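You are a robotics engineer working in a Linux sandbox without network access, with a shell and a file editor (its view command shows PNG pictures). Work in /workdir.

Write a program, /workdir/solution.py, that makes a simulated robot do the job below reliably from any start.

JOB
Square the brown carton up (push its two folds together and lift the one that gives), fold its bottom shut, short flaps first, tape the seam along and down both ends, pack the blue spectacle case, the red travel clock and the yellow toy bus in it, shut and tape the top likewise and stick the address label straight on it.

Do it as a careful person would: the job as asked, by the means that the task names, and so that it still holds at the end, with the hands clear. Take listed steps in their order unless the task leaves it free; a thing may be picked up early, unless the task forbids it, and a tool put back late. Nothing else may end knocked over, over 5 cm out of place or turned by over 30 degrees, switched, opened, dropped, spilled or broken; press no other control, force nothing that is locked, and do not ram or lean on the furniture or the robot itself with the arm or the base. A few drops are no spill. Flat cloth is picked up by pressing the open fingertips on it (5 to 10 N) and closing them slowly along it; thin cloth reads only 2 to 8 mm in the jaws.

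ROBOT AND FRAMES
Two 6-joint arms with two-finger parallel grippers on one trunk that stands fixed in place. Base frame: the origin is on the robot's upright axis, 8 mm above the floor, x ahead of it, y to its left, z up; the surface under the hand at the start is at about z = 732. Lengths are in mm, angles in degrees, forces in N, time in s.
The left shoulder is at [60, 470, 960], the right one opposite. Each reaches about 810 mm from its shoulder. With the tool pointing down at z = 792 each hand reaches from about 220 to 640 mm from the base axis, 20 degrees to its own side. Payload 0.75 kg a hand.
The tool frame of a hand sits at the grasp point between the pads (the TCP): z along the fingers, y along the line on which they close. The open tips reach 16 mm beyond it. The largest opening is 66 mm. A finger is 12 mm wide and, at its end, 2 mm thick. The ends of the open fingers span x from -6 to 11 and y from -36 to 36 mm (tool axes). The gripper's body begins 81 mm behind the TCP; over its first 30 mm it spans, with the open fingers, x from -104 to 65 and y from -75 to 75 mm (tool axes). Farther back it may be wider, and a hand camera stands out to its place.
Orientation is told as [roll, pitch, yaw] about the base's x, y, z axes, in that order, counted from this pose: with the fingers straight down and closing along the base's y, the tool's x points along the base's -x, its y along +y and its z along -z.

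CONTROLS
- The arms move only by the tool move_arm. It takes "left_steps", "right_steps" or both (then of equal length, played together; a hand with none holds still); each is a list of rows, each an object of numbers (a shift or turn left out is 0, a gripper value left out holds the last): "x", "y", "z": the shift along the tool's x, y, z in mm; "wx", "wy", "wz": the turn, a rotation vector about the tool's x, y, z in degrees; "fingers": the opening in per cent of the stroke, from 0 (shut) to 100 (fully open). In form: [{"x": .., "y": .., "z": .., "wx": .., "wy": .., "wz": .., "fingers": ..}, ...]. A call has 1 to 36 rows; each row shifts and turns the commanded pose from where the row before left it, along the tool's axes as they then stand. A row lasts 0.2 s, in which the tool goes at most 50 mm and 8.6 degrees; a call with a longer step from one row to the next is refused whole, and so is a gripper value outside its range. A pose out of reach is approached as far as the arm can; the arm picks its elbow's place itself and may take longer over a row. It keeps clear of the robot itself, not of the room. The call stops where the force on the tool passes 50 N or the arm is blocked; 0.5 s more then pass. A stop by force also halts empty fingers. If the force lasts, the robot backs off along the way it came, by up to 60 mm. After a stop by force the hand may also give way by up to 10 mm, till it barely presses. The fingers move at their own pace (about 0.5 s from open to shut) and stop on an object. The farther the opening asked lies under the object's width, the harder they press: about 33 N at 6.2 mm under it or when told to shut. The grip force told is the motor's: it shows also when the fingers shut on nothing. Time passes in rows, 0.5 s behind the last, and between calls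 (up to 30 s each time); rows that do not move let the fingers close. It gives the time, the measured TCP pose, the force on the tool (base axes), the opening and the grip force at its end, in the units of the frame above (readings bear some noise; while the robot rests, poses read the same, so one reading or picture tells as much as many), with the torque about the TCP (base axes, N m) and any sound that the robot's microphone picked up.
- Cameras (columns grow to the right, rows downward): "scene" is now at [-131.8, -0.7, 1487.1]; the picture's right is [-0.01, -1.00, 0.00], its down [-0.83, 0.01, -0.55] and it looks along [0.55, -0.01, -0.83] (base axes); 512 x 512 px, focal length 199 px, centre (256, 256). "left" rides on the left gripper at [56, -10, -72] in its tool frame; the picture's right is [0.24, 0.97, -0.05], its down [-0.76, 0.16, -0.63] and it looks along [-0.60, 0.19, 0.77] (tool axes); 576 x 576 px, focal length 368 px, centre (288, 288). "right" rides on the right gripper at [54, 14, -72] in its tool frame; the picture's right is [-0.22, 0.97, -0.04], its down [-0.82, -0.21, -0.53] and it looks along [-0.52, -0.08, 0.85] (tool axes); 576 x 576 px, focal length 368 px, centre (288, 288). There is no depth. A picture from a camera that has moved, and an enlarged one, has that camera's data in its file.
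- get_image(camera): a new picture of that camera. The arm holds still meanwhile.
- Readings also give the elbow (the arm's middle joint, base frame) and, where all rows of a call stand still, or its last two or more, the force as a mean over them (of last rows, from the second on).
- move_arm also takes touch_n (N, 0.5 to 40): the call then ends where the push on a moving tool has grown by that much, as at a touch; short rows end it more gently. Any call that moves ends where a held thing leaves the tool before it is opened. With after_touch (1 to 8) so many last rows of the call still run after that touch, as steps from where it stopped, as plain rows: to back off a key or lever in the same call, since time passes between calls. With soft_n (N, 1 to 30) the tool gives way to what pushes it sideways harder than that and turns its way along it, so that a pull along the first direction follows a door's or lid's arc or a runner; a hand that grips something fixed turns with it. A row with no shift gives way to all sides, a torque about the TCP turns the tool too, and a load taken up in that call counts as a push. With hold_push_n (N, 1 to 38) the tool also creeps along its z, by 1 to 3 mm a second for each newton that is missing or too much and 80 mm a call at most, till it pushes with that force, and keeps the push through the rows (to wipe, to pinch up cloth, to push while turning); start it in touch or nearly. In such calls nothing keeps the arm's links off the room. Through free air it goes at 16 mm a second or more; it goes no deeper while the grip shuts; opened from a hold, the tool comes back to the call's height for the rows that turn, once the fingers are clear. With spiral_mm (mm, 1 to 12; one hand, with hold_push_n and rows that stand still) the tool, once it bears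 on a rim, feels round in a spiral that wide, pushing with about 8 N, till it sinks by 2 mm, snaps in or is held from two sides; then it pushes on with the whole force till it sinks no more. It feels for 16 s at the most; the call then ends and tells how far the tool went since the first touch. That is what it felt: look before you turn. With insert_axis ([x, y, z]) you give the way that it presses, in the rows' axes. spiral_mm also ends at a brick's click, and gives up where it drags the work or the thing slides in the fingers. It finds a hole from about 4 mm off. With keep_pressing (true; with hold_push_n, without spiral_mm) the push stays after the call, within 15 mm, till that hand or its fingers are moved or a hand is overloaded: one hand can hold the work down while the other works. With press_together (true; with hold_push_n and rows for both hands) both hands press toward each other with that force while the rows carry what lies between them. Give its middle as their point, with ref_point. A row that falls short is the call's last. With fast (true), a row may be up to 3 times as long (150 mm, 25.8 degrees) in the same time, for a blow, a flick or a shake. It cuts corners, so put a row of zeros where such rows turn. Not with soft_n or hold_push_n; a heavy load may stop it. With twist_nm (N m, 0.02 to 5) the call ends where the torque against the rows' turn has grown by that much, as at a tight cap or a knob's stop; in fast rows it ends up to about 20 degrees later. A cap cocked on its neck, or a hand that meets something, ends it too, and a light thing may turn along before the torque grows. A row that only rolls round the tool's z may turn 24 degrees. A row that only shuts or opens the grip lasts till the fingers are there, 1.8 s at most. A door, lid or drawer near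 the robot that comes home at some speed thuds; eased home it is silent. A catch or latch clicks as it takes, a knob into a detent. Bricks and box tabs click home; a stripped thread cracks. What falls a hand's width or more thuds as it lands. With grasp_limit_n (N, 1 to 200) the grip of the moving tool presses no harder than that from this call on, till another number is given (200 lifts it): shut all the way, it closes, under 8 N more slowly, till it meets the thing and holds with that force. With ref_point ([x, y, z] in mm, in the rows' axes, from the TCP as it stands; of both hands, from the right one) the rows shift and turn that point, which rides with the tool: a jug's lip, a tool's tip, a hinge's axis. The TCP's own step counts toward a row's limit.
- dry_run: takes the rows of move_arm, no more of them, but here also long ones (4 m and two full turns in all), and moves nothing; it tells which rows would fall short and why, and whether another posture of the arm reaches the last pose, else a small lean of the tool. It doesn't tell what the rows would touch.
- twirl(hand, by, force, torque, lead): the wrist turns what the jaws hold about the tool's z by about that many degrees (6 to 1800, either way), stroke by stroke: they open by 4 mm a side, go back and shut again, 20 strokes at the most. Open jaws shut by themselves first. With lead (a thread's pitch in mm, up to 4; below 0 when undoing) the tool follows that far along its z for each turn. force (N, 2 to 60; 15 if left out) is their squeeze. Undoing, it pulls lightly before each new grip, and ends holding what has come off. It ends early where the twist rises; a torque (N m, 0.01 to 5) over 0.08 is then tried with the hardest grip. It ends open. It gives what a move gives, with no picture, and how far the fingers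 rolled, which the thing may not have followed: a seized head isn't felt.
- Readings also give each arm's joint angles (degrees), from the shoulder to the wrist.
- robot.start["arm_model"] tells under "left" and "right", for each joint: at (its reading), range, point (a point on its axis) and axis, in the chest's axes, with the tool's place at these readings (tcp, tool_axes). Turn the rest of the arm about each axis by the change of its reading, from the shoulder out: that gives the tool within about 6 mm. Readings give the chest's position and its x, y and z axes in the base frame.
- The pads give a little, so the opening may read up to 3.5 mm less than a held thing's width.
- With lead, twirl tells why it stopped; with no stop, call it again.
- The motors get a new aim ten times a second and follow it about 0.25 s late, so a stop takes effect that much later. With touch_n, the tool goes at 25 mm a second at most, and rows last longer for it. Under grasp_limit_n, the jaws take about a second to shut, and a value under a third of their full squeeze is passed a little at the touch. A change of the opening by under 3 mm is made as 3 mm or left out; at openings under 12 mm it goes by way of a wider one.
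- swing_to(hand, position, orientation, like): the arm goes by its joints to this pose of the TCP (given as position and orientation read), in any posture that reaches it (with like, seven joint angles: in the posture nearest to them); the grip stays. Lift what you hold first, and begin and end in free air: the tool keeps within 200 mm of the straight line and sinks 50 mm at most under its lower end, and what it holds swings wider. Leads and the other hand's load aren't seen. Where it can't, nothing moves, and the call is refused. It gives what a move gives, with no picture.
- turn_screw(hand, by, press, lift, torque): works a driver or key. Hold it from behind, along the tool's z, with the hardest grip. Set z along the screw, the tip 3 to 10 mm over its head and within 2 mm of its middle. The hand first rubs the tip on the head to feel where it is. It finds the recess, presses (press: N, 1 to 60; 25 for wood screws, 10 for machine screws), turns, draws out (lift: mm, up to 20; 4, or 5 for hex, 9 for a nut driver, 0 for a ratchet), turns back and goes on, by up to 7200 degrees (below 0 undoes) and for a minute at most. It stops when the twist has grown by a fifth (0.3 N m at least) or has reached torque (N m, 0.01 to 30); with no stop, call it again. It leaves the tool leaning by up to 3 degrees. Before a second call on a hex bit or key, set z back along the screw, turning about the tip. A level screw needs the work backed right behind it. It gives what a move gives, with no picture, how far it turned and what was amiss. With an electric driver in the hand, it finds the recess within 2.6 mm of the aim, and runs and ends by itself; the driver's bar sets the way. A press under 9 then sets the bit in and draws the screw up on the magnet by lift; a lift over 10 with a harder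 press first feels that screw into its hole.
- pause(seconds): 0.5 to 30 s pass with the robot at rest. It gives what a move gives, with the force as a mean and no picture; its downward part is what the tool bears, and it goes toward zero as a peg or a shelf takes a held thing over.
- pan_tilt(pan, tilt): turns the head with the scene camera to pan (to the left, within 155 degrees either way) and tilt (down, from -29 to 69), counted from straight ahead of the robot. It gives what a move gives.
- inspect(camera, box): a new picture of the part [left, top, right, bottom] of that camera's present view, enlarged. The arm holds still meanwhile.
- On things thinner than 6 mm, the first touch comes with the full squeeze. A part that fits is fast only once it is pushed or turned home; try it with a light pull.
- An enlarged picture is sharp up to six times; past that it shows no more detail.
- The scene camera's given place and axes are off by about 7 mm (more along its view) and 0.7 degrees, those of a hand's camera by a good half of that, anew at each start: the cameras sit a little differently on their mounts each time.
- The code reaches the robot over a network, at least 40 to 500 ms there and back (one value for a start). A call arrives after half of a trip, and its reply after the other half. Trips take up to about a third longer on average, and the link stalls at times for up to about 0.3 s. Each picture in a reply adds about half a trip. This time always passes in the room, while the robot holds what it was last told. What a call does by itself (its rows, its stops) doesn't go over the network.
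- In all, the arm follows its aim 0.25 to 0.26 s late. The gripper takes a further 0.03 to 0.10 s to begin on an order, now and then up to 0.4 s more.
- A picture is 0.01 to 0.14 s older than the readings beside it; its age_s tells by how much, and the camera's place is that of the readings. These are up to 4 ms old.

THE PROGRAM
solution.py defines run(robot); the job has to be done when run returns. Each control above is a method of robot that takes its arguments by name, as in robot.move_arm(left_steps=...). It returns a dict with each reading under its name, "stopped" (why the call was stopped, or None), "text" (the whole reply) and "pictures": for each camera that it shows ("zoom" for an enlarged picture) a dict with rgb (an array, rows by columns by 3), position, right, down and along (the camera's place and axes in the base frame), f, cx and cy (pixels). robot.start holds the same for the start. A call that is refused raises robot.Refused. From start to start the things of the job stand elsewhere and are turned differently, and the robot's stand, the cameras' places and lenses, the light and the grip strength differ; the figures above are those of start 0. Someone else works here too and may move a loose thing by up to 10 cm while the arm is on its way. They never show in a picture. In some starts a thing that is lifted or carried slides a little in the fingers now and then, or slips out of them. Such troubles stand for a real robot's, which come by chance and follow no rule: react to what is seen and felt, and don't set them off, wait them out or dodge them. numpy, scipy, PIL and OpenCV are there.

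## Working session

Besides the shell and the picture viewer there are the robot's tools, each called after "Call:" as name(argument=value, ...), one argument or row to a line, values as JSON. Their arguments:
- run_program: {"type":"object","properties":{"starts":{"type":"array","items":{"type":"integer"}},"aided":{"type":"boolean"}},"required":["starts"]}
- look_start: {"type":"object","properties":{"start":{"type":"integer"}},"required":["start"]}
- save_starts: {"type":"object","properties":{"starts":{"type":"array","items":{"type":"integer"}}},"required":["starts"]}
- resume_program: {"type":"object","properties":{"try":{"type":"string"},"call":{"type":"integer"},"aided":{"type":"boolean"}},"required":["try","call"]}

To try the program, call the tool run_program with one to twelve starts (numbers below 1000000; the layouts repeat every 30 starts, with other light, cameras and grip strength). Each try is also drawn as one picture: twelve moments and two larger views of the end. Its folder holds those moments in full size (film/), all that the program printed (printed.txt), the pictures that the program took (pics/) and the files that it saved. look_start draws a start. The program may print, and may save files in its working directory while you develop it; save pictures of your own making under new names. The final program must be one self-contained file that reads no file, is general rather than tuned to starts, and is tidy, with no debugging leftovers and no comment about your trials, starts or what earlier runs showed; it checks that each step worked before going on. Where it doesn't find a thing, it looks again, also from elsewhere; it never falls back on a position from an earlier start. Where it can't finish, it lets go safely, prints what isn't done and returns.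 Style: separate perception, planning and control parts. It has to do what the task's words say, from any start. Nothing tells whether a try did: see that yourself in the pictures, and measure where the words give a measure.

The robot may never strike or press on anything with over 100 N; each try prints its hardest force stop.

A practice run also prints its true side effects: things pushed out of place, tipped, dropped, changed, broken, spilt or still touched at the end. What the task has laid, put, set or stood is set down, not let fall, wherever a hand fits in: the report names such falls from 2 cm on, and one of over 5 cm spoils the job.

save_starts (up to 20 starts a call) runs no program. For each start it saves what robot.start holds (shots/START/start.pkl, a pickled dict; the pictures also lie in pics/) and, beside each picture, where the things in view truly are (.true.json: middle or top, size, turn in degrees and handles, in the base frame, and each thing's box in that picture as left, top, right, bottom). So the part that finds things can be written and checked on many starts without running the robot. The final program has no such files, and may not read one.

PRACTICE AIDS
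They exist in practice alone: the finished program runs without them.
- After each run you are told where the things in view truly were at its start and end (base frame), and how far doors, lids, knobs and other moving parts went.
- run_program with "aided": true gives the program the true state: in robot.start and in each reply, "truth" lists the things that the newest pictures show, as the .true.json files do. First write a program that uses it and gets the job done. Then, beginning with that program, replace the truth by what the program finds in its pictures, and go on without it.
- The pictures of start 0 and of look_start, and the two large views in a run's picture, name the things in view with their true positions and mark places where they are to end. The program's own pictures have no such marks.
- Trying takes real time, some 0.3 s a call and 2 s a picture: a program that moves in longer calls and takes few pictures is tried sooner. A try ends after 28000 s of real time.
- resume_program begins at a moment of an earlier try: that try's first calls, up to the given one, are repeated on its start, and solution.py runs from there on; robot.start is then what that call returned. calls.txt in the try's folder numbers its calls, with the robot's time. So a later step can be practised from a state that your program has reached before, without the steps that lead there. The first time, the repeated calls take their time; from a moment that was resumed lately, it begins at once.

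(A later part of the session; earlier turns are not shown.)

```bash
cd /workdir/dev && cat > t.py <<'EOF'
from lib import *
c=Carton.standing(upright(0,0,0,0),90.)._replace(flaps=vec(-36,0,-36,0),corner=92.)
P=c.panels(); names=[f'{w}{p}' for w in 'FRBL' for p in ('wall','flap','bot')]; parts=['f1','f2','l1','l2','rail','motor','bracket','cam']
def clear(tool,w):
    out=[]
    for pn,s in zip(parts,hand_solids(tool,w)):
        pts=edge_points(s,3)
        for n,b in zip(names,P):
            d=b.distance(pts).min()
            if d<7 and 'bot' not in n: out.append(f'{pn}-{n}:{d:.0f}')
    return ' '.join(out)
for kind,w in ((CASE,66),(BUS,50),(CLOCK,66)):
    t=Thing(kind,upright(0,0,0,0),np.ones(3),0)
    for lean in (20,24,28,31):
        tool=packing_way(c,t,lean)[-1]
        for dz in (12,0): print(kind.name[-4:],lean,f0(tool.at(TIP)+dz*UP),clear(tool.shifted(dz*UP),w))
EOF
OMP_NUM_THREADS=1 python3 t.py
```

```text
case 20 [15, 20, 32] f1-Bwall:-0 f1-Bflap:2 l1-Bwall:-0 l1-Bflap:2 rail-Fwall:1 rail-Fflap:1 bracket-Rflap:7
case 20 [15, 20, 20] f1-Bwall:-0 l1-Bwall:-0 l1-Bflap:4 rail-Fwall:-1 rail-Fflap:-1 rail-Bflap:1 bracket-Rflap:5
case 24 [16, 20, 32] f1-Bwall:-1 f1-Bflap:2 l1-Bwall:-1 l1-Bflap:2 rail-Fwall:1 rail-Fflap:1 rail-Bflap:6
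case 24 [16, 20, 20] f1-Bwall:-1 l1-Bwall:-1 l1-Bflap:4 rail-Fwall:-1 rail-Fflap:-1 rail-Bflap:-1
case 28 [21, 20, 32] f1-Bwall:-1 f1-Bflap:2 l1-Bwall:-1 l1-Bflap:2 rail-Fwall:1 rail-Fflap:1 rail-Bflap:3
case 28 [21, 20, 20] f1-Bwall:-1 l1-Bwall:-1 l1-Bflap:4 rail-Fwall:-1 rail-Fflap:-0 rail-Bwall:5 rail-Bflap:-2
case 31 [25, 20, 32] f1-Bwall:-2 f1-Bflap:2 l1-Bwall:-2 l1-Bflap:2 rail-Fwall:1 rail-Fflap:1 rail-Bflap:1
case 31 [25, 20, 20] f1-Bwall:-2 l1-Bwall:-2 l1-Bflap:4 rail-Fwall:-1 rail-Fflap:-1 rail-Bwall:2 rail-Bflap:-2 motor-Lflap:7
 bus 20 [15, -31, 43] f2-Fwall:1 f2-Fflap:2 l2-Fwall:2 l2-Fflap:2
 bus 20 [15, -31, 31] f2-Fwall:1 f2-Fflap:3 l2-Fwall:1 l2-Fflap:3 rail-Fflap:7 rail-Bwall:5 rail-Bflap:5 bracket-Rflap:5
 bus 24 [16, -31, 43] f2-Fwall:0 f2-Fflap:0 l2-Fwall:0 l2-Fflap:0
 bus 24 [16, -31, 31] f2-Fwall:0 f2-Fflap:3 l2-Fwall:0 l2-Fflap:3 rail-Fflap:4 rail-Bwall:5 rail-Bflap:5
 bus 28 [21, -31, 43] f2-Fwall:-1 f2-Fflap:0 l2-Fwall:-1 l2-Fflap:0
 bus 28 [21, -31, 31] f2-Fwall:-1 f2-Fflap:3 l2-Fwall:-1 l2-Fflap:3 rail-Fflap:2 rail-Bwall:5 rail-Bflap:5
 bus 31 [26, -31, 43] f2-Fwall:-1 f2-Fflap:1 l2-Fwall:-1 l2-Fflap:0 rail-Fflap:6
 bus 31 [26, -31, 31] f2-Fwall:-1 f2-Fflap:3 l2-Fwall:-1 l2-Fflap:3 rail-Fflap:-1 rail-Bwall:5 rail-Bflap:5
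lock 20 [15, -6, 64] 
lock 20 [15, -6, 52] f2-Fwall:4 f2-Fflap:4 l2-Fwall:4 l2-Fflap:4
lock 24 [16, -6, 64] 
lock 24 [16, -6, 52] f2-Fwall:4 f2-Fflap:4 l2-Fwall:4 l2-Fflap:4
lock 28 [21, -6, 64] f2-Fwall:6 f2-Fflap:6 l2-Fwall:7 l2-Fflap:6
lock 28 [21, -6, 52] f2-Fwall:4 f2-Fflap:4 l2-Fwall:4 l2-Fflap:4
lock 31 [26, -6, 64] f2-Fwall:5 f2-Fflap:5 l2-Fwall:5 l2-Fflap:5
lock 31 [26, -6, 52] f2-Fwall:4 f2-Fflap:4 l2-Fwall:4 l2-Fflap:4 rail-Fflap:6
```

```bash
cd /workdir && cat > tmp/ed5.py <<'EOF'
import sys; sys.path.insert(0,'/workdir/dev')
from sub import *
sub('k_', "PACKED = {CASE: (22, 9, 10), BUS: (-36, 12, -14), CLOCK: (-6, 46, 0)}", "PACKED = {CASE: (21, 18, 8), BUS: (-36, 12, -14), CLOCK: (-6, 46, 0)}")
between('k_', '''    """Where an item is set down: toward''', "def packing_way", '''    """Where an item is let go: toward the right end, which leaves room for the leaning hand and for the left flap.

    The hand is wider than the carton, and would wedge if it sank below the rim."""
    y, z, cant = PACKED[thing.kind]
    x = min(max(1.7 * lean - 31, 12), LENGTH / 2 - thing.size[0] / 2 - 9)
    return carton.base @ Pose(vec(x, y, z + 0.8 * (lean - PACKING_LEANS[0]) * bool(cant)), rot_x(cant))


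''')
sub('i_', "{CASE: 11.0, BUS: 20.0, CLOCK: 6.0}", "{CASE: 12.0, BUS: 20.0, CLOCK: 6.0}")
sub('r_', "min(self.arms['left'].width + 11, WIDEST)", "min(self.arms['left'].width + 9, WIDEST)")
sub('n_', '''        arm = self.arms[side]
        for height in np.arange(slide, -5, -5):
            if not self.rig.move(step=6, **{side: pose.shifted(height * UP)}) or arm.shortfall[2] < -3:''','''        arm = self.arms[side]
        borne = np.clip(arm.shortfall[2], -3, 0) - 3
        for height in np.arange(slide, -5, -5):
            if not self.rig.move(step=6, **{side: pose.shifted(height * UP)}) or arm.shortfall[2] < borne:''')
between('n_', "    def drag(", "    def grasp(", '''    def drag(self, ways):
        """Slide something over the table under the shut fingers. Their push is kept even, or they would wedge."""
        def advance(share):
            moved = self.rig.move(**{side: Goal(way[1].toward(way[-2], share).shifted(rises[side] * UP), None, pushes[side])
                                     for side, way in ways.items()})
            for side, arm in arms.items():
                excess = arm.force[2] - DRAG_PUSH
                more = vec(*0.25 * (arm.shortfall - offsets[side])[:2], 0.3 * excess)
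                pushes[side] = np.clip(pushes[side] + more, -12, 12)
                rises[side] = np.clip(rises[side] + 0.1 * excess, -12, 12)
            return moved

        self.travel_both({side: Goal(way[0], 0) for side, way in ways.items()})
        self.rig.move(step=8, **{side: way[1] for side, way in ways.items()})
        arms, pushes, rises = {side: self.arms[side] for side in ways}, dict.fromkeys(ways, -4 * UP), dict.fromkeys(ways, 0.0)
        offsets = {side: arm.shortfall for side, arm in arms.items()}
        for _ in range(10):
            if not advance(0) or all(abs(arm.force[2] - DRAG_PUSH) < 3.5 for arm in arms.values()):
                break
        count = int(max(way[1].gap(way[-2])[0] for way in ways.values()) / 10) + 2
        for share in np.minimum(np.arange(1, count + 3) / count, 1):
            if not advance(share):
                break
        self.rig.move(step=10, **{side: [arm.pose.shifted(3 * UP), arm.pose.shifted(28 * UP)] for side, arm in arms.items()})

''')
EOF
python3 tmp/ed5.py && python3 build.py :
cat > dev/t.py <<'EOF'
from cp import *
n=max(int(os.path.basename(f)[3:-4]) for f in glob.glob('/workdir/runs/084_start26/cp_[0-9]*.pkl'))
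for cp in ('turn_over','spread_flaps',n):
    j=load_job('084_start26',cp); sc=j.scene; c=sc.carton
    print(f0([*c.base.p[:2],c.base.yaw]),f1(list(filling_slacks(sc,c,sc.boxes()))),[round(packing_slack(c,sc.fixtures(),sc.things[CASE],l),2) for l in PACKING_LEANS],f0([*sc.things[CASE].pose.p[:2],sc.things[CASE].pose.yaw]),plan_squeeze(c,sc.boxes()).slack)
t=sc.things[CASE]; room=room_for_item(sc,t)
print([[round(room.slack(from_above(a.pose@item_grasp(a,l)),6),2) for l in PACKING_LEANS] for a in t.turns()])
EOF
cd dev; OMP_NUM_THREADS=1 python3 t.py; cd ..; bash dev/s.sh 084_start26 tape_bottom | grep -a "^site\|carton q\|push_thr\|bend_fl" | cut -c1-140 | head -20; grep -ah " drag " runs/084_start{3,9}/log.txt | head -30 | cut -c1-120
```

```text
[337, -149, -50] [0.0, 1.0, 0.9, 2.3, 2.4, 1.0, 1.0] [0.0, 0.0, 0.0, 0.0] [282, 80, 80] 0.0
[320, -165, -56] [0.0, 1.0, 0.8, 2.3, 1.4, 1.0, 1.0] [0.0, 0.0, 0.0, 0.0] [282, 80, 80] 0.0
[320, -165, -56] [0.0, 1.0, 0.8, 2.3, 1.4, 1.0, 1.0] [0.0, 0.0, 0.0, 0.0] [255, 325, 102] 0.0
[[1.22, 1.07, 0.94, 0.86], [np.float64(0.14), np.float64(-0.05), np.float64(-0.24), np.float64(-0.37)]]
  carton q=0.40 len=1268 [327,-158,852] yaw -30 corner 87.2 [90,90,90,90]
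site [350,-130,-49]
  carton q=0.40 len=953 [326,-158,852] yaw -30 corner 87.2 [90,90,90,90]
  carton q=0.31 len=3505 [284,-197,786] yaw -50.1 corner 92.2 [-1,1,2,0]
  carton q=0.30 len=2822 [285,-197,786] yaw -50.1 corner 92.2 [-1,1,2,0]
#244 push_through L [365,-125,878] sf[5,3,2] F[0,0,0] w0 R [296,-177,877] sf[6,-1,3] F[0,0,1] w0
#245 push_through L [377,-118,886] sf[3,4,-4] F[2,-6,0] w0 R [287,-183,880] sf[7,-3,2] F[1,1,0] w0
#246 push_through L [377,-118,886] sf[4,4,-4] F[1,-5,0] w0 R [287,-183,880] sf[8,-2,2] F[0,0,1] w0
#247 push_through L [392,-103,884] sf[13,11,-5] F[0,-9,2] w0 R [263,-202,876] sf[7,-3,3] F[5,6,1] w0
#248 push_through L [396,-100,882] sf[9,7,-3] F[-1,-8,0] w0 R [263,-203,876] sf[7,-2,3] F[4,6,0] w0
#249 push_through L [398,-98,881] sf[7,5,-2] F[-1,-7,0] w0 R [263,-203,876] sf[7,-2,3] F[6,5,1] w0
#250 push_through L [409,-88,872] sf[8,6,-4] F[-3,-7,4] w0 R [254,-211,869] sf[3,-4,-2] F[5,6,7] w0
#251 push_through L [413,-84,871] sf[4,2,-4] F[-4,-4,4] w0 R [254,-212,869] sf[3,-4,-1] F[4,5,6] w0
#252 push_through L [427,-69,841] sf[-3,-8,11] F[-2,-2,5] w0 R [245,-220,852] sf[5,-2,0] F[3,3,8] w0
#253 bend_flaps L [390,-105,936] sf[1,1,1] F[-3,5,-1] w0 R [277,-195,931] sf[7,1,5] F[0,1,-2] w0
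  carton q=0.34 len=3658 [263,-208,786] yaw -55.8 corner 92.5 [-35,1,-49,0]
#80 drag R [373,-305,749] sf[-2,-1,-3] F[-1,0,4] w0
#81 drag R [373,-305,749] sf[-2,-1,-3] F[0,-1,4] w0
#82 drag R [373,-305,749] sf[-2,-1,-2] F[0,0,6] w0
#83 drag R [372,-305,749] sf[-2,-1,-2] F[-1,0,9] w0
#84 drag R [373,-304,749] sf[-2,5,-2] F[-2,-5,12] w0
#85 drag R [373,-299,749] sf[-2,6,-2] F[-1,-6,13] w0
#86 drag R [372,-287,749] sf[-1,1,-2] F[-3,-4,12] w0
#87 drag R [371,-279,749] sf[0,-1,-3] F[-1,-3,8] w0
#88 drag R [371,-279,749] sf[0,-1,-3] F[-3,-4,11] w0
#89 drag R [372,-277,749] sf[-1,-3,-2] F[-2,-3,8] w0
#90 drag R [374,-276,778] sf[-2,-1,-1] F[2,0,-1] w0
#94 drag R [371,-277,749] sf[-1,-1,-3] F[-4,-3,11] w0
#95 drag R [371,-277,749] sf[-1,-1,-3] F[-4,-1,10] w0
#96 drag R [371,-277,749] sf[-1,-1,-3] F[-3,-1,11] w0
#97 drag R [371,-277,749] sf[-1,-1,-3] F[-3,-1,11] w0
#98 drag R [373,-275,749] sf[-2,1,-2] F[-4,-3,11] w0
#99 drag R [374,-273,749] sf[-3,2,-3] F[-1,-3,8] w0
#100 drag R [374,-273,749] sf[-3,2,-2] F[-1,-4,9] w0
#101 drag R [374,-273,749] sf[-3,1,-3] F[2,-3,8] w0
#102 drag R [376,-272,778] sf[-2,-1,-1] F[1,1,-1] w0
#107 drag L [369,-173,745] sf[1,0,0] F[-2,4,4] w0 R [379,-337,750] sf[-2,0,-2] F[1,1,0] w0
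#108 drag L [369,-173,745] sf[1,0,0] F[-2,4,4] w0 R [379,-338,750] sf[-2,0,-2] F[0,1,1] w0
#109 drag L [368,-173,745] sf[1,0,0] F[0,2,7] w0 R [378,-338,750] sf[-1,0,-2] F[4,0,7] w0
#110 drag L [368,-173,745] sf[1,0,0] F[0,-1,10] w0 R [378,-338,750] sf[-1,1,-1] F[2,2,5] w0
#111 drag L [366,-171,745] sf[1,0,0] F[4,-8,4] w0 R [377,-336,749] sf[0,0,-1] F[1,0,10] w0
#112 drag L [361,-168,745] sf[1,-2,0] F[5,-8,6] w0 R [376,-333,749] sf[1,-1,-1] F[1,2,9] w0
#113 drag L [360,-167,745] sf[2,-3,0] F[3,-3,8] w0 R [376,-332,749] sf[1,-2,-1] F[0,3,11] w0
#114 drag L [360,-167,745] sf[2,-3,0] F[3,-4,9] w0 R [376,-332,749] sf[1,-2,-1] F[-3,0,14] w0
#115 drag L [360,-169,776] sf[1,2,-2] F[2,-4,-1] w0 R [378,-332,778] sf[-2,0,-1] F[1,0,-2] w0
#63 drag R [345,-312,761] sf[-3,0,-2] F[0,-2,6] w0
```

```bash
cd /workdir && ls && wc -l src/*.py && bash dev/s.sh 084_start0 pack | head -150
```

```text
build.py
dev
pics
runs
shots
solution.py
src
start0
tmp
   164 src/a_geom.py
   177 src/b_robot.py
   178 src/c_picture.py
   179 src/d_match.py
   181 src/e_things.py
   137 src/f_carton.py
   213 src/g_scene.py
   139 src/h_plan.py
   239 src/i_plan_steps.py
   313 src/j_plan_flaps.py
   113 src/k_plan_pack.py
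    79 src/l_plan_gun.py
   173 src/m_control.py
   290 src/n_hands.py
   123 src/o_gun.py
   130 src/p_job.py
   190 src/q_job.py
   199 src/r_job.py
    44 src/y_main.py
    93 src/z_dev.py
  3354 total
## 084_start0
== pack done #293 t=739
#294 travel R [495,-189,911] sf[-2,1,-9] F[-3,-1,-1] w0
#297 t=752 view [450,-47,784] -47 90
  carton q=0.26 len=2900 [350,-148,785] yaw -47.1 corner 93 [-34,1,-43,-1]
#298 push_through L [313,2,877] sf[2,1,-1] F[0,0,1] w0 R [493,-187,877] sf[0,-1,-1] F[1,0,0] w0
#299 push_through L [322,-5,877] sf[1,0,1] F[-2,2,1] w0 R [484,-177,881] sf[0,-2,-3] F[3,1,0] w0
#300 push_through L [322,-6,869] sf[1,0,0] F[0,0,1] w0 R [484,-178,870] sf[0,-3,-1] F[1,0,1] w0
#301 push_through L [336,-22,866] sf[4,-2,2] F[-6,8,2] w0 R [474,-170,869] sf[-6,8,-1] F[7,-2,-1] w0
#302 push_through L [336,-22,866] sf[4,-2,2] F[-6,7,1] w0 R [474,-170,869] sf[-6,8,0] F[6,-3,0] w0
#303 push_through L [336,-22,866] sf[4,-2,2] F[-6,8,2] w0 R [473,-170,869] sf[-6,8,0] F[8,-2,0] w0
#304 push_through L [333,-16,856] sf[2,-2,-1] F[-1,0,2] w45 R [466,-161,863] sf[-8,10,-3] F[5,-6,0] w0
#305 push_through L [333,-16,856] sf[2,-2,-1] F[-1,1,3] w45 R [463,-159,860] sf[-4,7,0] F[7,-3,0] w0
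#306 push_through L [334,-17,846] sf[-1,0,-4] F[-1,2,6] w66 R [454,-152,846] sf[-2,6,4] F[4,-3,4] w0
#307 push_through L [336,-19,832] sf[0,0,-2] F[0,0,6] w66 R [449,-147,832] sf[2,4,5] F[1,0,5] w0
#308 push_through L [336,-19,798] sf[0,0,-1] F[0,0,6] w66 R [449,-147,825] sf[2,4,3] F[1,-2,5] w0
#309 push_through L [334,-17,796] sf[0,0,2] F[3,-4,2] w66 R [447,-147,823] sf[5,2,5] F[-1,2,4] w0
#310 bend_flaps L [336,-16,798] sf[-2,-1,-1] F[2,-4,4] w30
#311 bend_flaps L [335,-15,798] sf[-1,-2,0] F[2,-3,0] w66
#312 bend_flaps L [339,-22,906] sf[0,-1,-1] F[0,1,-1] w66 R [447,-139,913] sf[0,0,-1] F[0,0,-1] w0
#315 t=782 view  [447,-41,784] -48 90
  carton q=0.30 len=3408 [345,-141,785] yaw -47.6 corner 92.5 [-34,61,-41,78]
#318 t=796 view [447,-41,784] -48 90
  carton q=0.28 len=2751 [345,-141,785] yaw -47.6 corner 92.5 [-34,61,-41,78]
#319 push_through L [313,9,877] sf[0,1,0] F[1,0,1] w0 R [487,-180,876] sf[1,-2,0] F[0,0,1] w0
#320 push_through L [319,1,877] sf[1,0,1] F[-2,3,-1] w0 R [479,-173,880] sf[1,-1,-1] F[4,2,-1] w0
#321 push_through L [319,1,870] sf[1,0,-1] F[0,0,1] w0 R [479,-173,869] sf[2,-1,0] F[1,1,1] w0
#322 push_through L [336,-16,867] sf[1,0,2] F[-1,4,0] w0 R [464,-156,870] sf[0,0,-1] F[4,2,0] w0
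#323 push_through L [332,-10,856] sf[0,-1,-1] F[3,-3,-1] w45 R [454,-146,860] sf[1,0,0] F[3,2,-1] w0
#324 push_through L [331,-8,842] sf[-1,-1,0] F[0,-1,1] w66 R [447,-138,848] sf[2,-1,2] F[-1,-1,1] w0
#325 push_through L [332,-8,827] sf[1,-4,2] F[-2,3,2] w66 R [445,-136,836] sf[1,-1,2] F[2,0,3] w0
#326 push_through L [332,-11,797] sf[1,-2,1] F[-1,0,4] w66 R [445,-137,826] sf[2,0,2] F[1,-1,3] w0
#327 push_through L [331,-10,794] sf[0,0,3] F[3,-5,1] w66 R [443,-138,825] sf[5,-1,3] F[-1,0,4] w0
#328 bend_flaps L [332,-9,796] sf[-1,-1,2] F[3,-3,2] w32
#329 bend_flaps L [330,-9,795] sf[1,-1,2] F[3,-3,2] w66
#330 bend_flaps L [336,-16,905] sf[1,0,-1] F[-1,1,-1] w66 R [441,-133,913] sf[1,1,-1] F[1,0,-1] w0
#333 t=823 view  [440,-34,784] -48 90
  carton q=0.30 len=3431 [338,-133,785] yaw -48.3 corner 92.8 [-34,61,-42,84]
#336 t=836 view [440,-34,784] -48 90
  carton q=0.28 len=2726 [338,-133,785] yaw -48.3 corner 92.8 [-34,61,-42,84]
#337 push_through L [305,18,876] sf[2,0,0] F[0,0,1] w0 R [479,-175,876] sf[1,-1,0] F[0,0,1] w0
#338 push_through L [313,10,877] sf[1,-1,2] F[-2,2,0] w0 R [471,-165,879] sf[1,-2,-1] F[3,1,-1] w0
#339 push_through L [314,10,868] sf[0,-1,1] F[0,1,1] w0 R [471,-165,868] sf[2,-3,1] F[0,1,1] w0
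#340 push_through L [329,-8,867] sf[2,-1,1] F[-1,3,0] w0 R [454,-149,869] sf[2,-1,-1] F[3,2,0] w0
#341 push_through L [339,-19,859] sf[2,-1,1] F[-1,4,0] w0 R [460,-156,854] sf[1,1,1] F[0,0,1] w44
#342 push_through L [344,-23,848] sf[2,-2,2] F[-2,4,0] w0 R [460,-154,842] sf[3,-2,0] F[0,-1,2] w66
#343 push_through L [346,-28,836] sf[2,-1,2] F[-3,3,2] w0 R [457,-153,828] sf[3,-1,2] F[0,1,3] w66
#344 push_through L [346,-27,825] sf[2,-2,3] F[-1,0,3] w0 R [460,-154,798] sf[0,0,-1] F[1,-1,5] w66
#345 push_through L [345,-25,823] sf[1,-1,6] F[3,-5,0] w0 R [460,-155,797] sf[2,-1,1] F[0,2,3] w66
#346 bend_flaps R [456,-151,796] sf[6,-5,2] F[0,1,3] w32
#347 bend_flaps R [459,-155,795] sf[3,-1,2] F[-1,0,2] w66
#348 bend_flaps L [351,-31,912] sf[1,-1,0] F[0,0,-1] w0 R [455,-150,906] sf[1,0,-2] F[0,0,-1] w66
#351 t=863 view  [447,-42,784] -49 90
  carton q=0.31 len=3536 [342,-138,785] yaw -49.1 corner 92.5 [-34,76,-43,83]
#354 t=876 view [447,-42,784] -49 90
  carton q=0.29 len=2883 [342,-138,785] yaw -49.1 corner 92.5 [-34,76,-43,83]
#355 push_through L [313,13,877] sf[1,0,0] F[-1,-1,1] w0 R [482,-182,877] sf[2,-1,0] F[0,0,2] w0
#356 push_through L [321,5,877] sf[1,-2,1] F[-2,2,1] w0 R [475,-173,880] sf[2,-1,-1] F[2,1,0] w0
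#357 push_through L [321,5,869] sf[0,0,0] F[0,-1,2] w0 R [475,-173,870] sf[1,-2,0] F[0,0,1] w0
#358 push_through L [337,-13,868] sf[0,-1,0] F[-2,2,-1] w0 R [459,-156,870] sf[1,0,-2] F[5,2,0] w0
#359 push_through L [335,-7,857] sf[-3,-1,-2] F[2,-3,0] w45 R [450,-145,863] sf[1,-1,-3] F[1,1,0] w0
#360 push_through L [334,-6,842] sf[-3,-1,0] F[0,0,1] w66 R [445,-139,850] sf[1,-1,0] F[1,0,2] w0
#361 push_through L [335,-6,828] sf[-1,-4,2] F[-2,3,1] w66 R [443,-138,837] sf[1,2,1] F[1,0,2] w0
#362 push_through L [334,-7,796] sf[-1,-2,2] F[-1,-1,4] w66 R [442,-138,827] sf[1,2,2] F[2,1,2] w0
#363 push_through L [333,-6,794] sf[-1,-1,3] F[2,-4,1] w66 R [442,-138,824] sf[3,-1,5] F[1,2,2] w0
#364 bend_flaps L [333,-6,795] sf[-1,-1,2] F[2,-5,1] w33
#365 bend_flaps L [332,-5,795] sf[0,-3,3] F[2,-3,0] w66
#366 bend_flaps L [337,-12,905] sf[0,-1,0] F[0,-1,-1] w66 R [438,-133,913] sf[2,0,-1] F[0,0,-1] w0
#369 t=904 view  [438,-35,784] -50 90
  carton q=0.31 len=3594 [333,-130,785] yaw -49.6 corner 92.2 [-34,76,-42,84]
#372 t=919 view [438,-35,784] -50 90
  carton q=0.30 len=3568 [333,-131,785] yaw -49.6 corner 92.2 [-34,76,-42,84]
#373 push_through L [531,-36,935] sf[2,1,1] F[-4,4,0] w0 R [408,-167,824] sf[6,0,5] F[0,0,3] w26
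#374 push_through L [531,-37,862] sf[1,2,0] F[0,-1,1] w0 R [410,-168,821] sf[4,1,8] F[1,1,7] w26
#375 push_through L [523,-44,864] sf[0,0,0] F[5,-4,-1] w0 R [410,-168,821] sf[4,1,8] F[1,2,8] w26
#376 push_through L [493,-70,885] sf[-4,-3,-3] F[0,3,-3] w0 R [410,-169,819] sf[4,2,10] F[-1,1,9] w26
#377 push_through L [471,-90,888] sf[1,3,-6] F[2,0,1] w0 R [409,-171,817] sf[5,3,12] F[1,0,6] w26
#378 push_through L [471,-89,883] sf[-8,-4,-4] F[3,4,4] w0 R [409,-171,817] sf[5,3,12] F[-2,-1,6] w26
#379 push_through L [470,-88,880] sf[-6,-5,-2] F[2,5,4] w0 R [409,-171,817] sf[5,4,12] F[-3,-2,4] w26
#380 push_through L [462,-94,869] sf[-7,-7,3] F[5,5,6] w0 R [408,-172,817] sf[6,4,12] F[-1,-2,6] w26
#381 push_through L [459,-96,863] sf[-10,-10,1] F[4,3,6] w0 R [408,-172,817] sf[6,4,12] F[-2,-2,6] w26
#382 push_through L [445,-103,844] sf[0,-7,9] F[3,2,4] w0 R [409,-171,817] sf[5,4,12] F[-3,-2,6] w26
#383 push_through L [445,-102,831] sf[-2,-10,9] F[0,3,9] w0 R [409,-172,817] sf[5,4,12] F[-1,-2,6] w26
#384 bend_flaps L [469,-89,931] sf[1,1,-8] F[0,1,-1] w0 R [410,-167,923] sf[4,0,1] F[0,0,-2] w26
#387 t=951 view [408,-82,784] -35 90
  carton q=0.30 len=3319 [328,-200,785] yaw -34.6 corner 90.8 [-30,76,-3,84]
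PRINT Once more,since the long flaps jam.
#390 t=966 view [408,-82,784] -35 90
  carton q=0.30 len=2348 [328,-200,785] yaw -34.6 corner 90.8 [-30,76,-3,84]
#391 push_through L [265,-60,876] sf[0,-1,1] F[1,0,1] w0 R [478,-209,877] sf[1,0,-1] F[1,1,1] w0
#392 push_through L [275,-66,877] sf[-1,-2,1] F[-1,4,0] w0 R [468,-202,881] sf[1,0,-2] F[4,1,0] w0
#393 push_through L [275,-66,868] sf[-2,-2,1] F[0,-1,0] w0 R [467,-202,869] sf[2,-1,0] F[0,0,1] w0
#394 push_through L [293,-80,866] sf[1,-2,2] F[-3,4,-1] w0 R [448,-189,869] sf[1,0,-1] F[4,2,-1] w0
#395 push_through L [287,-77,856] sf[0,0,-1] F[2,-5,-1] w46 R [437,-180,862] sf[1,-1,-2] F[3,2,-1] w0
#396 push_through L [286,-75,842] sf[0,-1,0] F[1,0,1] w66 R [430,-176,852] sf[1,0,-2] F[1,0,0] w0
#397 push_through L [287,-76,828] sf[2,-2,2] F[-2,4,2] w66 R [427,-175,836] sf[1,1,2] F[0,-1,2] w0
#398 push_through L [286,-77,796] sf[3,-1,2] F[0,0,5] w66 R [426,-175,826] sf[1,2,3] F[3,0,3] w0
#399 push_through L [285,-75,793] sf[2,-2,4] F[2,-6,2] w66 R [425,-176,824] sf[5,0,4] F[-1,0,2] w0
#400 bend_flaps L [288,-73,795] sf[-1,-4,2] F[1,-4,2] w33
#401 bend_flaps L [287,-72,795] sf[0,-5,3] F[0,-1,1] w66
#402 bend_flaps L [293,-81,905] sf[1,0,-1] F[0,0,-1] w66 R [421,-171,913] sf[3,0,0] F[1,-1,-1] w0
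#405 t=993 view [401,-75,784] -36 90
  carton q=0.31 len=3438 [317,-190,785] yaw -35.6 corner 90.7 [-29,75,-4,83]
#408 t=1008 view [401,-75,784] -36 90
  carton q=0.30 len=2393 [318,-190,785] yaw -35.6 corner 90.7 [-29,75,-4,83]
#409 push_through L [251,-51,875] sf[5,0,2] F[0,0,1] w0 R [465,-200,876] sf[2,-2,0] F[0,0,2] w0
#410 push_through L [264,-56,877] sf[1,-2,2] F[-1,4,0] w0 R [457,-195,879] sf[1,0,-1] F[3,2,0] w0
#411 push_through L [264,-56,869] sf[1,-1,0] F[1,-1,1] w0 R [456,-196,869] sf[2,0,0] F[1,0,2] w0
#412 push_through L [283,-71,867] sf[2,-1,1] F[-2,4,-1] w0 R [437,-181,869] sf[1,0,-1] F[3,2,-1] w0
#413 push_through L [279,-68,856] sf[0,0,-1] F[2,-4,-1] w46 R [425,-173,861] sf[1,-1,-1] F[4,2,0] w0
#414 push_through L [276,-64,842] sf[1,-2,0] F[0,0,1] w66 R [417,-168,850] sf[3,0,0] F[0,0,1] w0
#415 push_through L [276,-67,827] sf[4,-2,3] F[-3,5,1] w66 R [414,-169,834] sf[3,3,4] F[1,-1,1] w0
#416 push_through L [276,-67,796] sf[4,-1,2] F[0,0,5] w66 R [415,-169,825] sf[2,3,4] F[1,-2,2] w0
#417 push_through L [276,-67,795] sf[2,0,3] F[1,-4,3] w66 R [414,-170,824] sf[5,2,5] F[-2,0,2] w0
#418 bend_flaps L [280,-66,796] sf[-2,-1,1] F[3,-5,3] w32
#419 bend_flaps L [279,-65,796] sf[-1,-2,2] F[1,-1,1] w66
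#420 bend_flaps L [283,-71,905] sf[1,0,0] F[0,0,-1] w66 R [411,-164,913] sf[2,1,0] F[1,0,-1] w0
#423 t=1035 view [393,-67,784] -36 90
  carton q=0.32 len=3542 [310,-182,785] yaw -35.6 corner 90.8 [-30,75,-3,86]
#426 t=1050 view [393,-67,784] -36 90
  carton q=0.31 len=2510 [310,-183,785] yaw -35.6 corner 90.8 [-30,75,-3,86]
#427 push_through L [247,-44,876] sf[2,1,0] F[1,-2,0] w0 R [457,-193,875] sf[3,-1,1] F[1,0,1] w0
#428 push_through L [257,-49,877] sf[2,-1,2] F[-2,3,1] w0 R [450,-187,879] sf[1,0,-1] F[3,2,0] w0
#429 push_through L [257,-50,868] sf[1,0,2] F[0,0,2] w0 R [449,-188,867] sf[3,0,2] F[-1,0,0] w0
#430 push_through L [277,-63,866] sf[2,-1,2] F[-1,3,0] w0 R [430,-172,869] sf[2,-1,0] F[4,2,0] w0
#431 push_through L [289,-70,859] sf[1,-2,2] F[-1,4,0] w0 R [434,-179,852] sf[3,1,3] F[-1,-1,0] w46
#432 push_through L [295,-75,848] sf[1,-2,2] F[-2,4,0] w0 R [438,-179,842] sf[1,0,0] F[0,1,1] w66
#433 push_through L [298,-79,836] sf[2,0,2] F[-2,5,2] w0 R [436,-179,828] sf[0,2,2] F[2,0,2] w66
#434 push_through L [297,-78,824] sf[2,-2,4] F[0,-2,3] w0 R [434,-179,796] sf[2,2,1] F[0,0,4] w66
#435 push_through L [297,-75,820] sf[0,-3,8] F[3,-4,1] w0 R [434,-179,794] sf[5,0,3] F[-3,0,4] w66
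#436 bend_flaps R [430,-176,793] sf[8,-2,4] F[-4,0,5] w34
#437 bend_flaps R [433,-179,793] sf[5,0,4] F[-2,0,1] w66
#438 bend_flaps L [303,-82,913] sf[1,0,0] F[0,1,-1] w0 R [430,-174,905] sf[2,0,0] F[0,0,-2] w66
#441 t=1078 view [399,-70,784] -36 90
  carton q=0.32 len=3522 [316,-185,785] yaw -35.6 corner 90.8 [-30,78,-3,85]
#444 t=1092 view [399,-70,784] -36 90
  carton q=0.31 len=2523 [316,-185,785] yaw -35.6 corner 90.8 [-30,78,-3,85]
#445 push_through L [253,-44,876] sf[2,-1,1] F[1,0,0] w0 R [465,-196,876] sf[2,-1,0] F[0,0,1] w0
#446 push_through L [265,-51,876] sf[0,-1,2] F[-1,4,0] w0 R [455,-188,880] sf[2,-2,-1] F[3,2,0] w0
#447 push_through L [265,-52,867] sf[-1,0,2] F[0,0,2] w0 R [453,-188,868] sf[4,-2,2] F[0,0,1] w0
#448 push_through L [284,-64,866] sf[1,-1,2] F[-2,4,0] w0 R [435,-175,868] sf[3,-1,0] F[4,1,0] w0
#449 push_through L [279,-61,855] sf[-1,0,0] F[2,-4,0] w46 R [424,-166,861] sf[2,-1,0] F[4,2,-1] w0
#450 push_through L [277,-60,839] sf[-1,0,3] F[0,0,0] w66 R [417,-161,850] sf[2,-1,0] F[0,1,0] w0
#451 push_through L [278,-61,827] sf[2,-2,3] F[-1,4,0] w66 R [415,-162,836] sf[1,1,1] F[1,0,2] w0
#452 push_through L [277,-62,796] sf[3,-1,2] F[-1,0,5] w66 R [414,-163,825] sf[2,2,3] F[0,-1,2] w0
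#453 push_through L [276,-60,794] sf[1,0,3] F[2,-4,2] w66 R [414,-163,824] sf[5,1,5] F[-1,-1,2] w0
#454 bend_flaps L [279,-59,795] sf[-2,-2,2] F[2,-4,2] w32
#455 bend_flaps L [279,-59,795] sf[-2,-2,3] F[2,-4,1] w66
#456 bend_flaps L [284,-64,905] sf[0,-1,0] F[1,0,-1] w66 R [410,-157,912] sf[2,0,0] F[0,0,-1] w0
#459 t=1120 view [392,-62,784] -37 90
```

```bash
cd /workdir && cat src/q_job.py
```

```text
class Folding(Squaring):
    """Standing the tube up, and bending its flaps."""

    def look_over(self, guess, **latitude):
        """Find the carton with both hands out of the way."""
        self.scene.carton = guess
        self.park(*SIDES)
        return self.find_carton(guess, **latitude)

    def carry_by_flap(self):
        """Lift the carton by a flap and stand it, that flap on top, where it can be worked on."""
        def slacks(site, boxes):
            yield plan_squeeze(site._replace(corner=90.0), boxes).slack
            yield from (filling_slacks if site.under else closing_slacks)(scene, site._replace(corner=90.0), boxes)
            yield plan_lift_by_flap(carton, site.base, boxes).slack

        scene, carton = self.scene, self.scene.carton
        site = self.clear_site([carton._replace(base=base, lying=False) for base in sites(scene.table)], slacks)
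        near, grasp, lifted, above, down = plan_lift_by_flap(carton, site.base, scene.boxes()).needed
        self.travel('right', near, 50)
        self.check_unmoved(self.find_carton(carton).tube, carton.tube)
        self.rig.move(step=10, right=grasp)
        self.grasp('right', Carton, Load.held_by(down, [site.box], CARTON_WEIGHT), BOARD)
        self.rig.move(step=15, right=lifted)
        self.check_hold('right')
        self.travel('right', above)
        self.set_down('right', down, 21)
        self.release('right', 40)
        self.withdraw('right', 60)
        if self.look_over(site, shear=20, bend=15, shapes=site.tumbled()).lying:
            raise Mishap('the carton has fallen over')

    @persistent
    def stand_up(self):
        if self.look_over(self.scene.carton, shear=20, shapes=self.scene.carton.tumbled()).lying:
            self.carry_by_flap()

    def squeeze(self, holds, force=0.0, step=14, off=0.0):
        goals = {side: [hold.goal(side, force, off) for hold in holds] for side in SIDES}
        if not self.rig.move(step=step, turn=5, **goals):
            raise Mishap('the hands were stopped at the carton')

    def carry(self, site):
        """Take the standing carton between both hands and set it down on a site."""
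        carton = self.scene.carton
        first, *between, last = plan_carrying(carton, site, self.scene.boxes()).needed
        self.travel_both({side: first.raised(40).goal(side, off=18) for side in SIDES})
        self.check_unmoved(self.find_carton(carton, shear=0).base, carton.base)
        for force, off, step in ((0, 18, 14), (0, 0, 6), (SQUEEZE, 0, 5)):
            self.squeeze([first], force, step, off)
        self.squeeze(between[:1], SQUEEZE, step=5)
        self.squeeze(between[1:], SQUEEZE)
        for height in range(15, -12, -5):
            self.squeeze([last.raised(height)], SQUEEZE, step=6)
            if max(arm.shortfall[2] for arm in self.arms.values()) < -3:
                break
        self.scene.carton = site
        self.squeeze([last.raised(height + 3)], step=6)
        self.squeeze([last, last.raised(60)], off=18)
        self.look_over(site, bend=15, shapes=site.tumbled() if carton.under != site.under else ())

    def bring_to_site(self, options, needs):
        """Have the carton stand at the first of some options at which needs(scene, carton, boxes) are met."""
        def slacks(site, boxes):
            if site is not carton:
                yield plan_squeeze(site, boxes).slack
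            yield from needs(self.scene, site, boxes)
            if site is not carton:
                yield 2 * plan_carrying(carton, site, boxes).slack

        carton = self.scene.carton
        site = self.clear_site(options, slacks)
        if site is not carton:
            self.carry(site)

    def has_room(self, needs, but=()):
        return least(functools.partial(needs, self.scene, boxes=self.scene.boxes(but)))(self.scene.carton) > 0

    def settle(self, needs):
        """The carton, carried elsewhere if some needs are met there but not where it stands.

        While both its ends are open, it would fold up between the hands."""
        with contextlib.suppress(Cramped):
            for _ in range(3):
                carton = self.scene.carton
                if not carton.lying and self.has_room(needs):
                    break
                if carton.lying or max(carton.under, *carton.flaps) < 30:
                    self.carry_by_flap()
                else:
                    self.bring_to_site([carton] + [carton._replace(base=base) for base in sites(self.scene.table)], needs)
        return self.scene.carton

    def push_through(self, ways):
        """Lead both hands through their goals, pushing harder with one that trails. At a jam they go back."""
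        efforts = dict.fromkeys(SIDES, 1.0)
        for index in range(1, len(ways['left'])):
            goals = {side: way[index] for side, way in ways.items()}
            for _ in range(4):
                moved = self.rig.move(step=9, **{side: goal._replace(push=efforts[side] * goal.push)
                                                 for side, goal in goals.items()})
                trails = {side: self.arms[side].shortfall @ unit(goal.push) for side, goal in goals.items()
                          if norm(goal.push[:2]) > 0.2 * norm(goal.push)}
                slow = [side for side, trail in trails.items() if trail > 9 and efforts[side] < 2.1]
                if not (moved and slow):
                    break
                efforts.update({side: efforts[side] + 0.3 for side in slow})
            if not moved or max(trails.values(), default=0) > 24:
                self.rig.move(step=9, **{side: way[:max(index - 1, 1)][::-1] for side, way in ways.items()})
                return False
        return True

    def bend_flaps(self, planner, needs, rests, pinches=None):
        """Carry out a stroke of both hands, whose last two goals lead away again; gives the angles of the flaps.

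        `rests` tells at what angles it should leave which flaps."""
        carton = self.scene.carton if planner(self.scene.carton, self.scene.boxes()) else self.settle(needs)
        ways = planner(carton, self.scene.boxes()).needed
        self.travel_both({side: way[0] for side, way in ways.items()})
        self.check_unmoved(self.find_carton(carton, shear=0).base, carton.base)
        flaps = carton.flaps
        if self.push_through({side: way[:-2] for side, way in ways.items()}):
            flaps = vec(*[rests.get(k, angle) for k, angle in enumerate(flaps)])
            if pinches:
                self.rig.grip(**pinches)
                self.rig.grip(**dict.fromkeys(pinches, WIDEST))
            self.rig.move(step=12, **{side: way[-2:] for side, way in ways.items()})
        self.scene.carton = carton._replace(flaps=np.min([carton.flaps, flaps, np.zeros(4)], 0))
        self.park(*SIDES)
        return self.find_carton(carton._replace(flaps=flaps, corner=89.0), bend=100).flaps[list(rests)]

    @persistent
    def pinch_short_flaps(self, pinches):
        """Fold both flaps in and pinch one or both far past square, so that they stay down."""
        rests = {k: 90 if side in pinches else max(self.scene.carton.flaps[k], 58) for side, k in SHORT_FLAPS.items()}
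        angles = self.bend_flaps(functools.partial(plan_short_flaps, pinching=pinches), closing_slacks, rests, pinches)
        if angles.min() < 35:
            raise Mishap('a short flap has not gone in')
        return angles

    def fold_short_flaps(self):
        """The bottom's must not rise inside. Of the top's, only one can be pinched past what is packed."""
        for attempt, allowed in enumerate((1, 3, 5, 8, 11, 16)):
            carton = self.scene.carton
            if carton.under:
                lacking = 90 - self.pinch_short_flaps({'right' if attempt % 3 == 2 else 'left': 8 if attempt else 11}).max()
            else:
                pinches = {side: 14 if 45 < carton.flaps[k] < 86 else 19 for side, k in SHORT_FLAPS.items()}
                lacking = np.maximum(90 - self.pinch_short_flaps(pinches), 0).sum() - 6
            if lacking < allowed:
                return
        raise Trouble('the short flaps do not stay down')

    @persistent
    def fold_long_flaps(self):
        """False if they jam against the short ones."""
        carton = self.scene.carton
        holder = min(SIDES, key=lambda side: carton.flaps[SHORT_FLAPS[side]])
        planner = functools.partial(plan_first_long_flap, holder=holder)
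        if carton.under and max(carton.flaps[[FRONT, BACK]]) < 28 and planner(carton, self.scene.boxes()):
            if self.bend_flaps(planner, closing_slacks, {LONG_FLAPS[OTHER[holder]]: FOLDED}).max() < 28:
                return False
        angles = self.bend_flaps(plan_long_flaps, closing_slacks, {FRONT: FOLDED, BACK: FOLDED})
        if angles.min() < 34 and angles.max() > 20:
            raise Mishap('the long flaps do not stay in')
        return angles.max() > 20

    @persistent
    def fold_shut(self):
        self.fold_short_flaps()
        if not self.fold_long_flaps():
            raise Mishap('the long flaps jam')

    @persistent
    def spread_flaps(self):
        if self.bend_flaps(plan_spreading, filling_slacks, {FRONT: SPREAD, BACK: SPREAD}).max() > SPREAD + 11:
            raise Mishap('the long flaps do not stay apart')

    @persistent
    def turn_over(self):
        carton = self.look_over(self.scene.carton, shapes=self.scene.carton.tumbled())
        if not carton.under:
            turned = carton._replace(corner=180 - carton.corner, flaps=np.zeros(4), under=90.0)
            self.bring_to_site([turned._replace(base=base) for base in sites(self.scene.table)], filling_slacks)
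        if not self.scene.carton.under:
            raise Mishap('the carton has not come round')
        if self.scene.carton.lying:
            self.stand_up()
```

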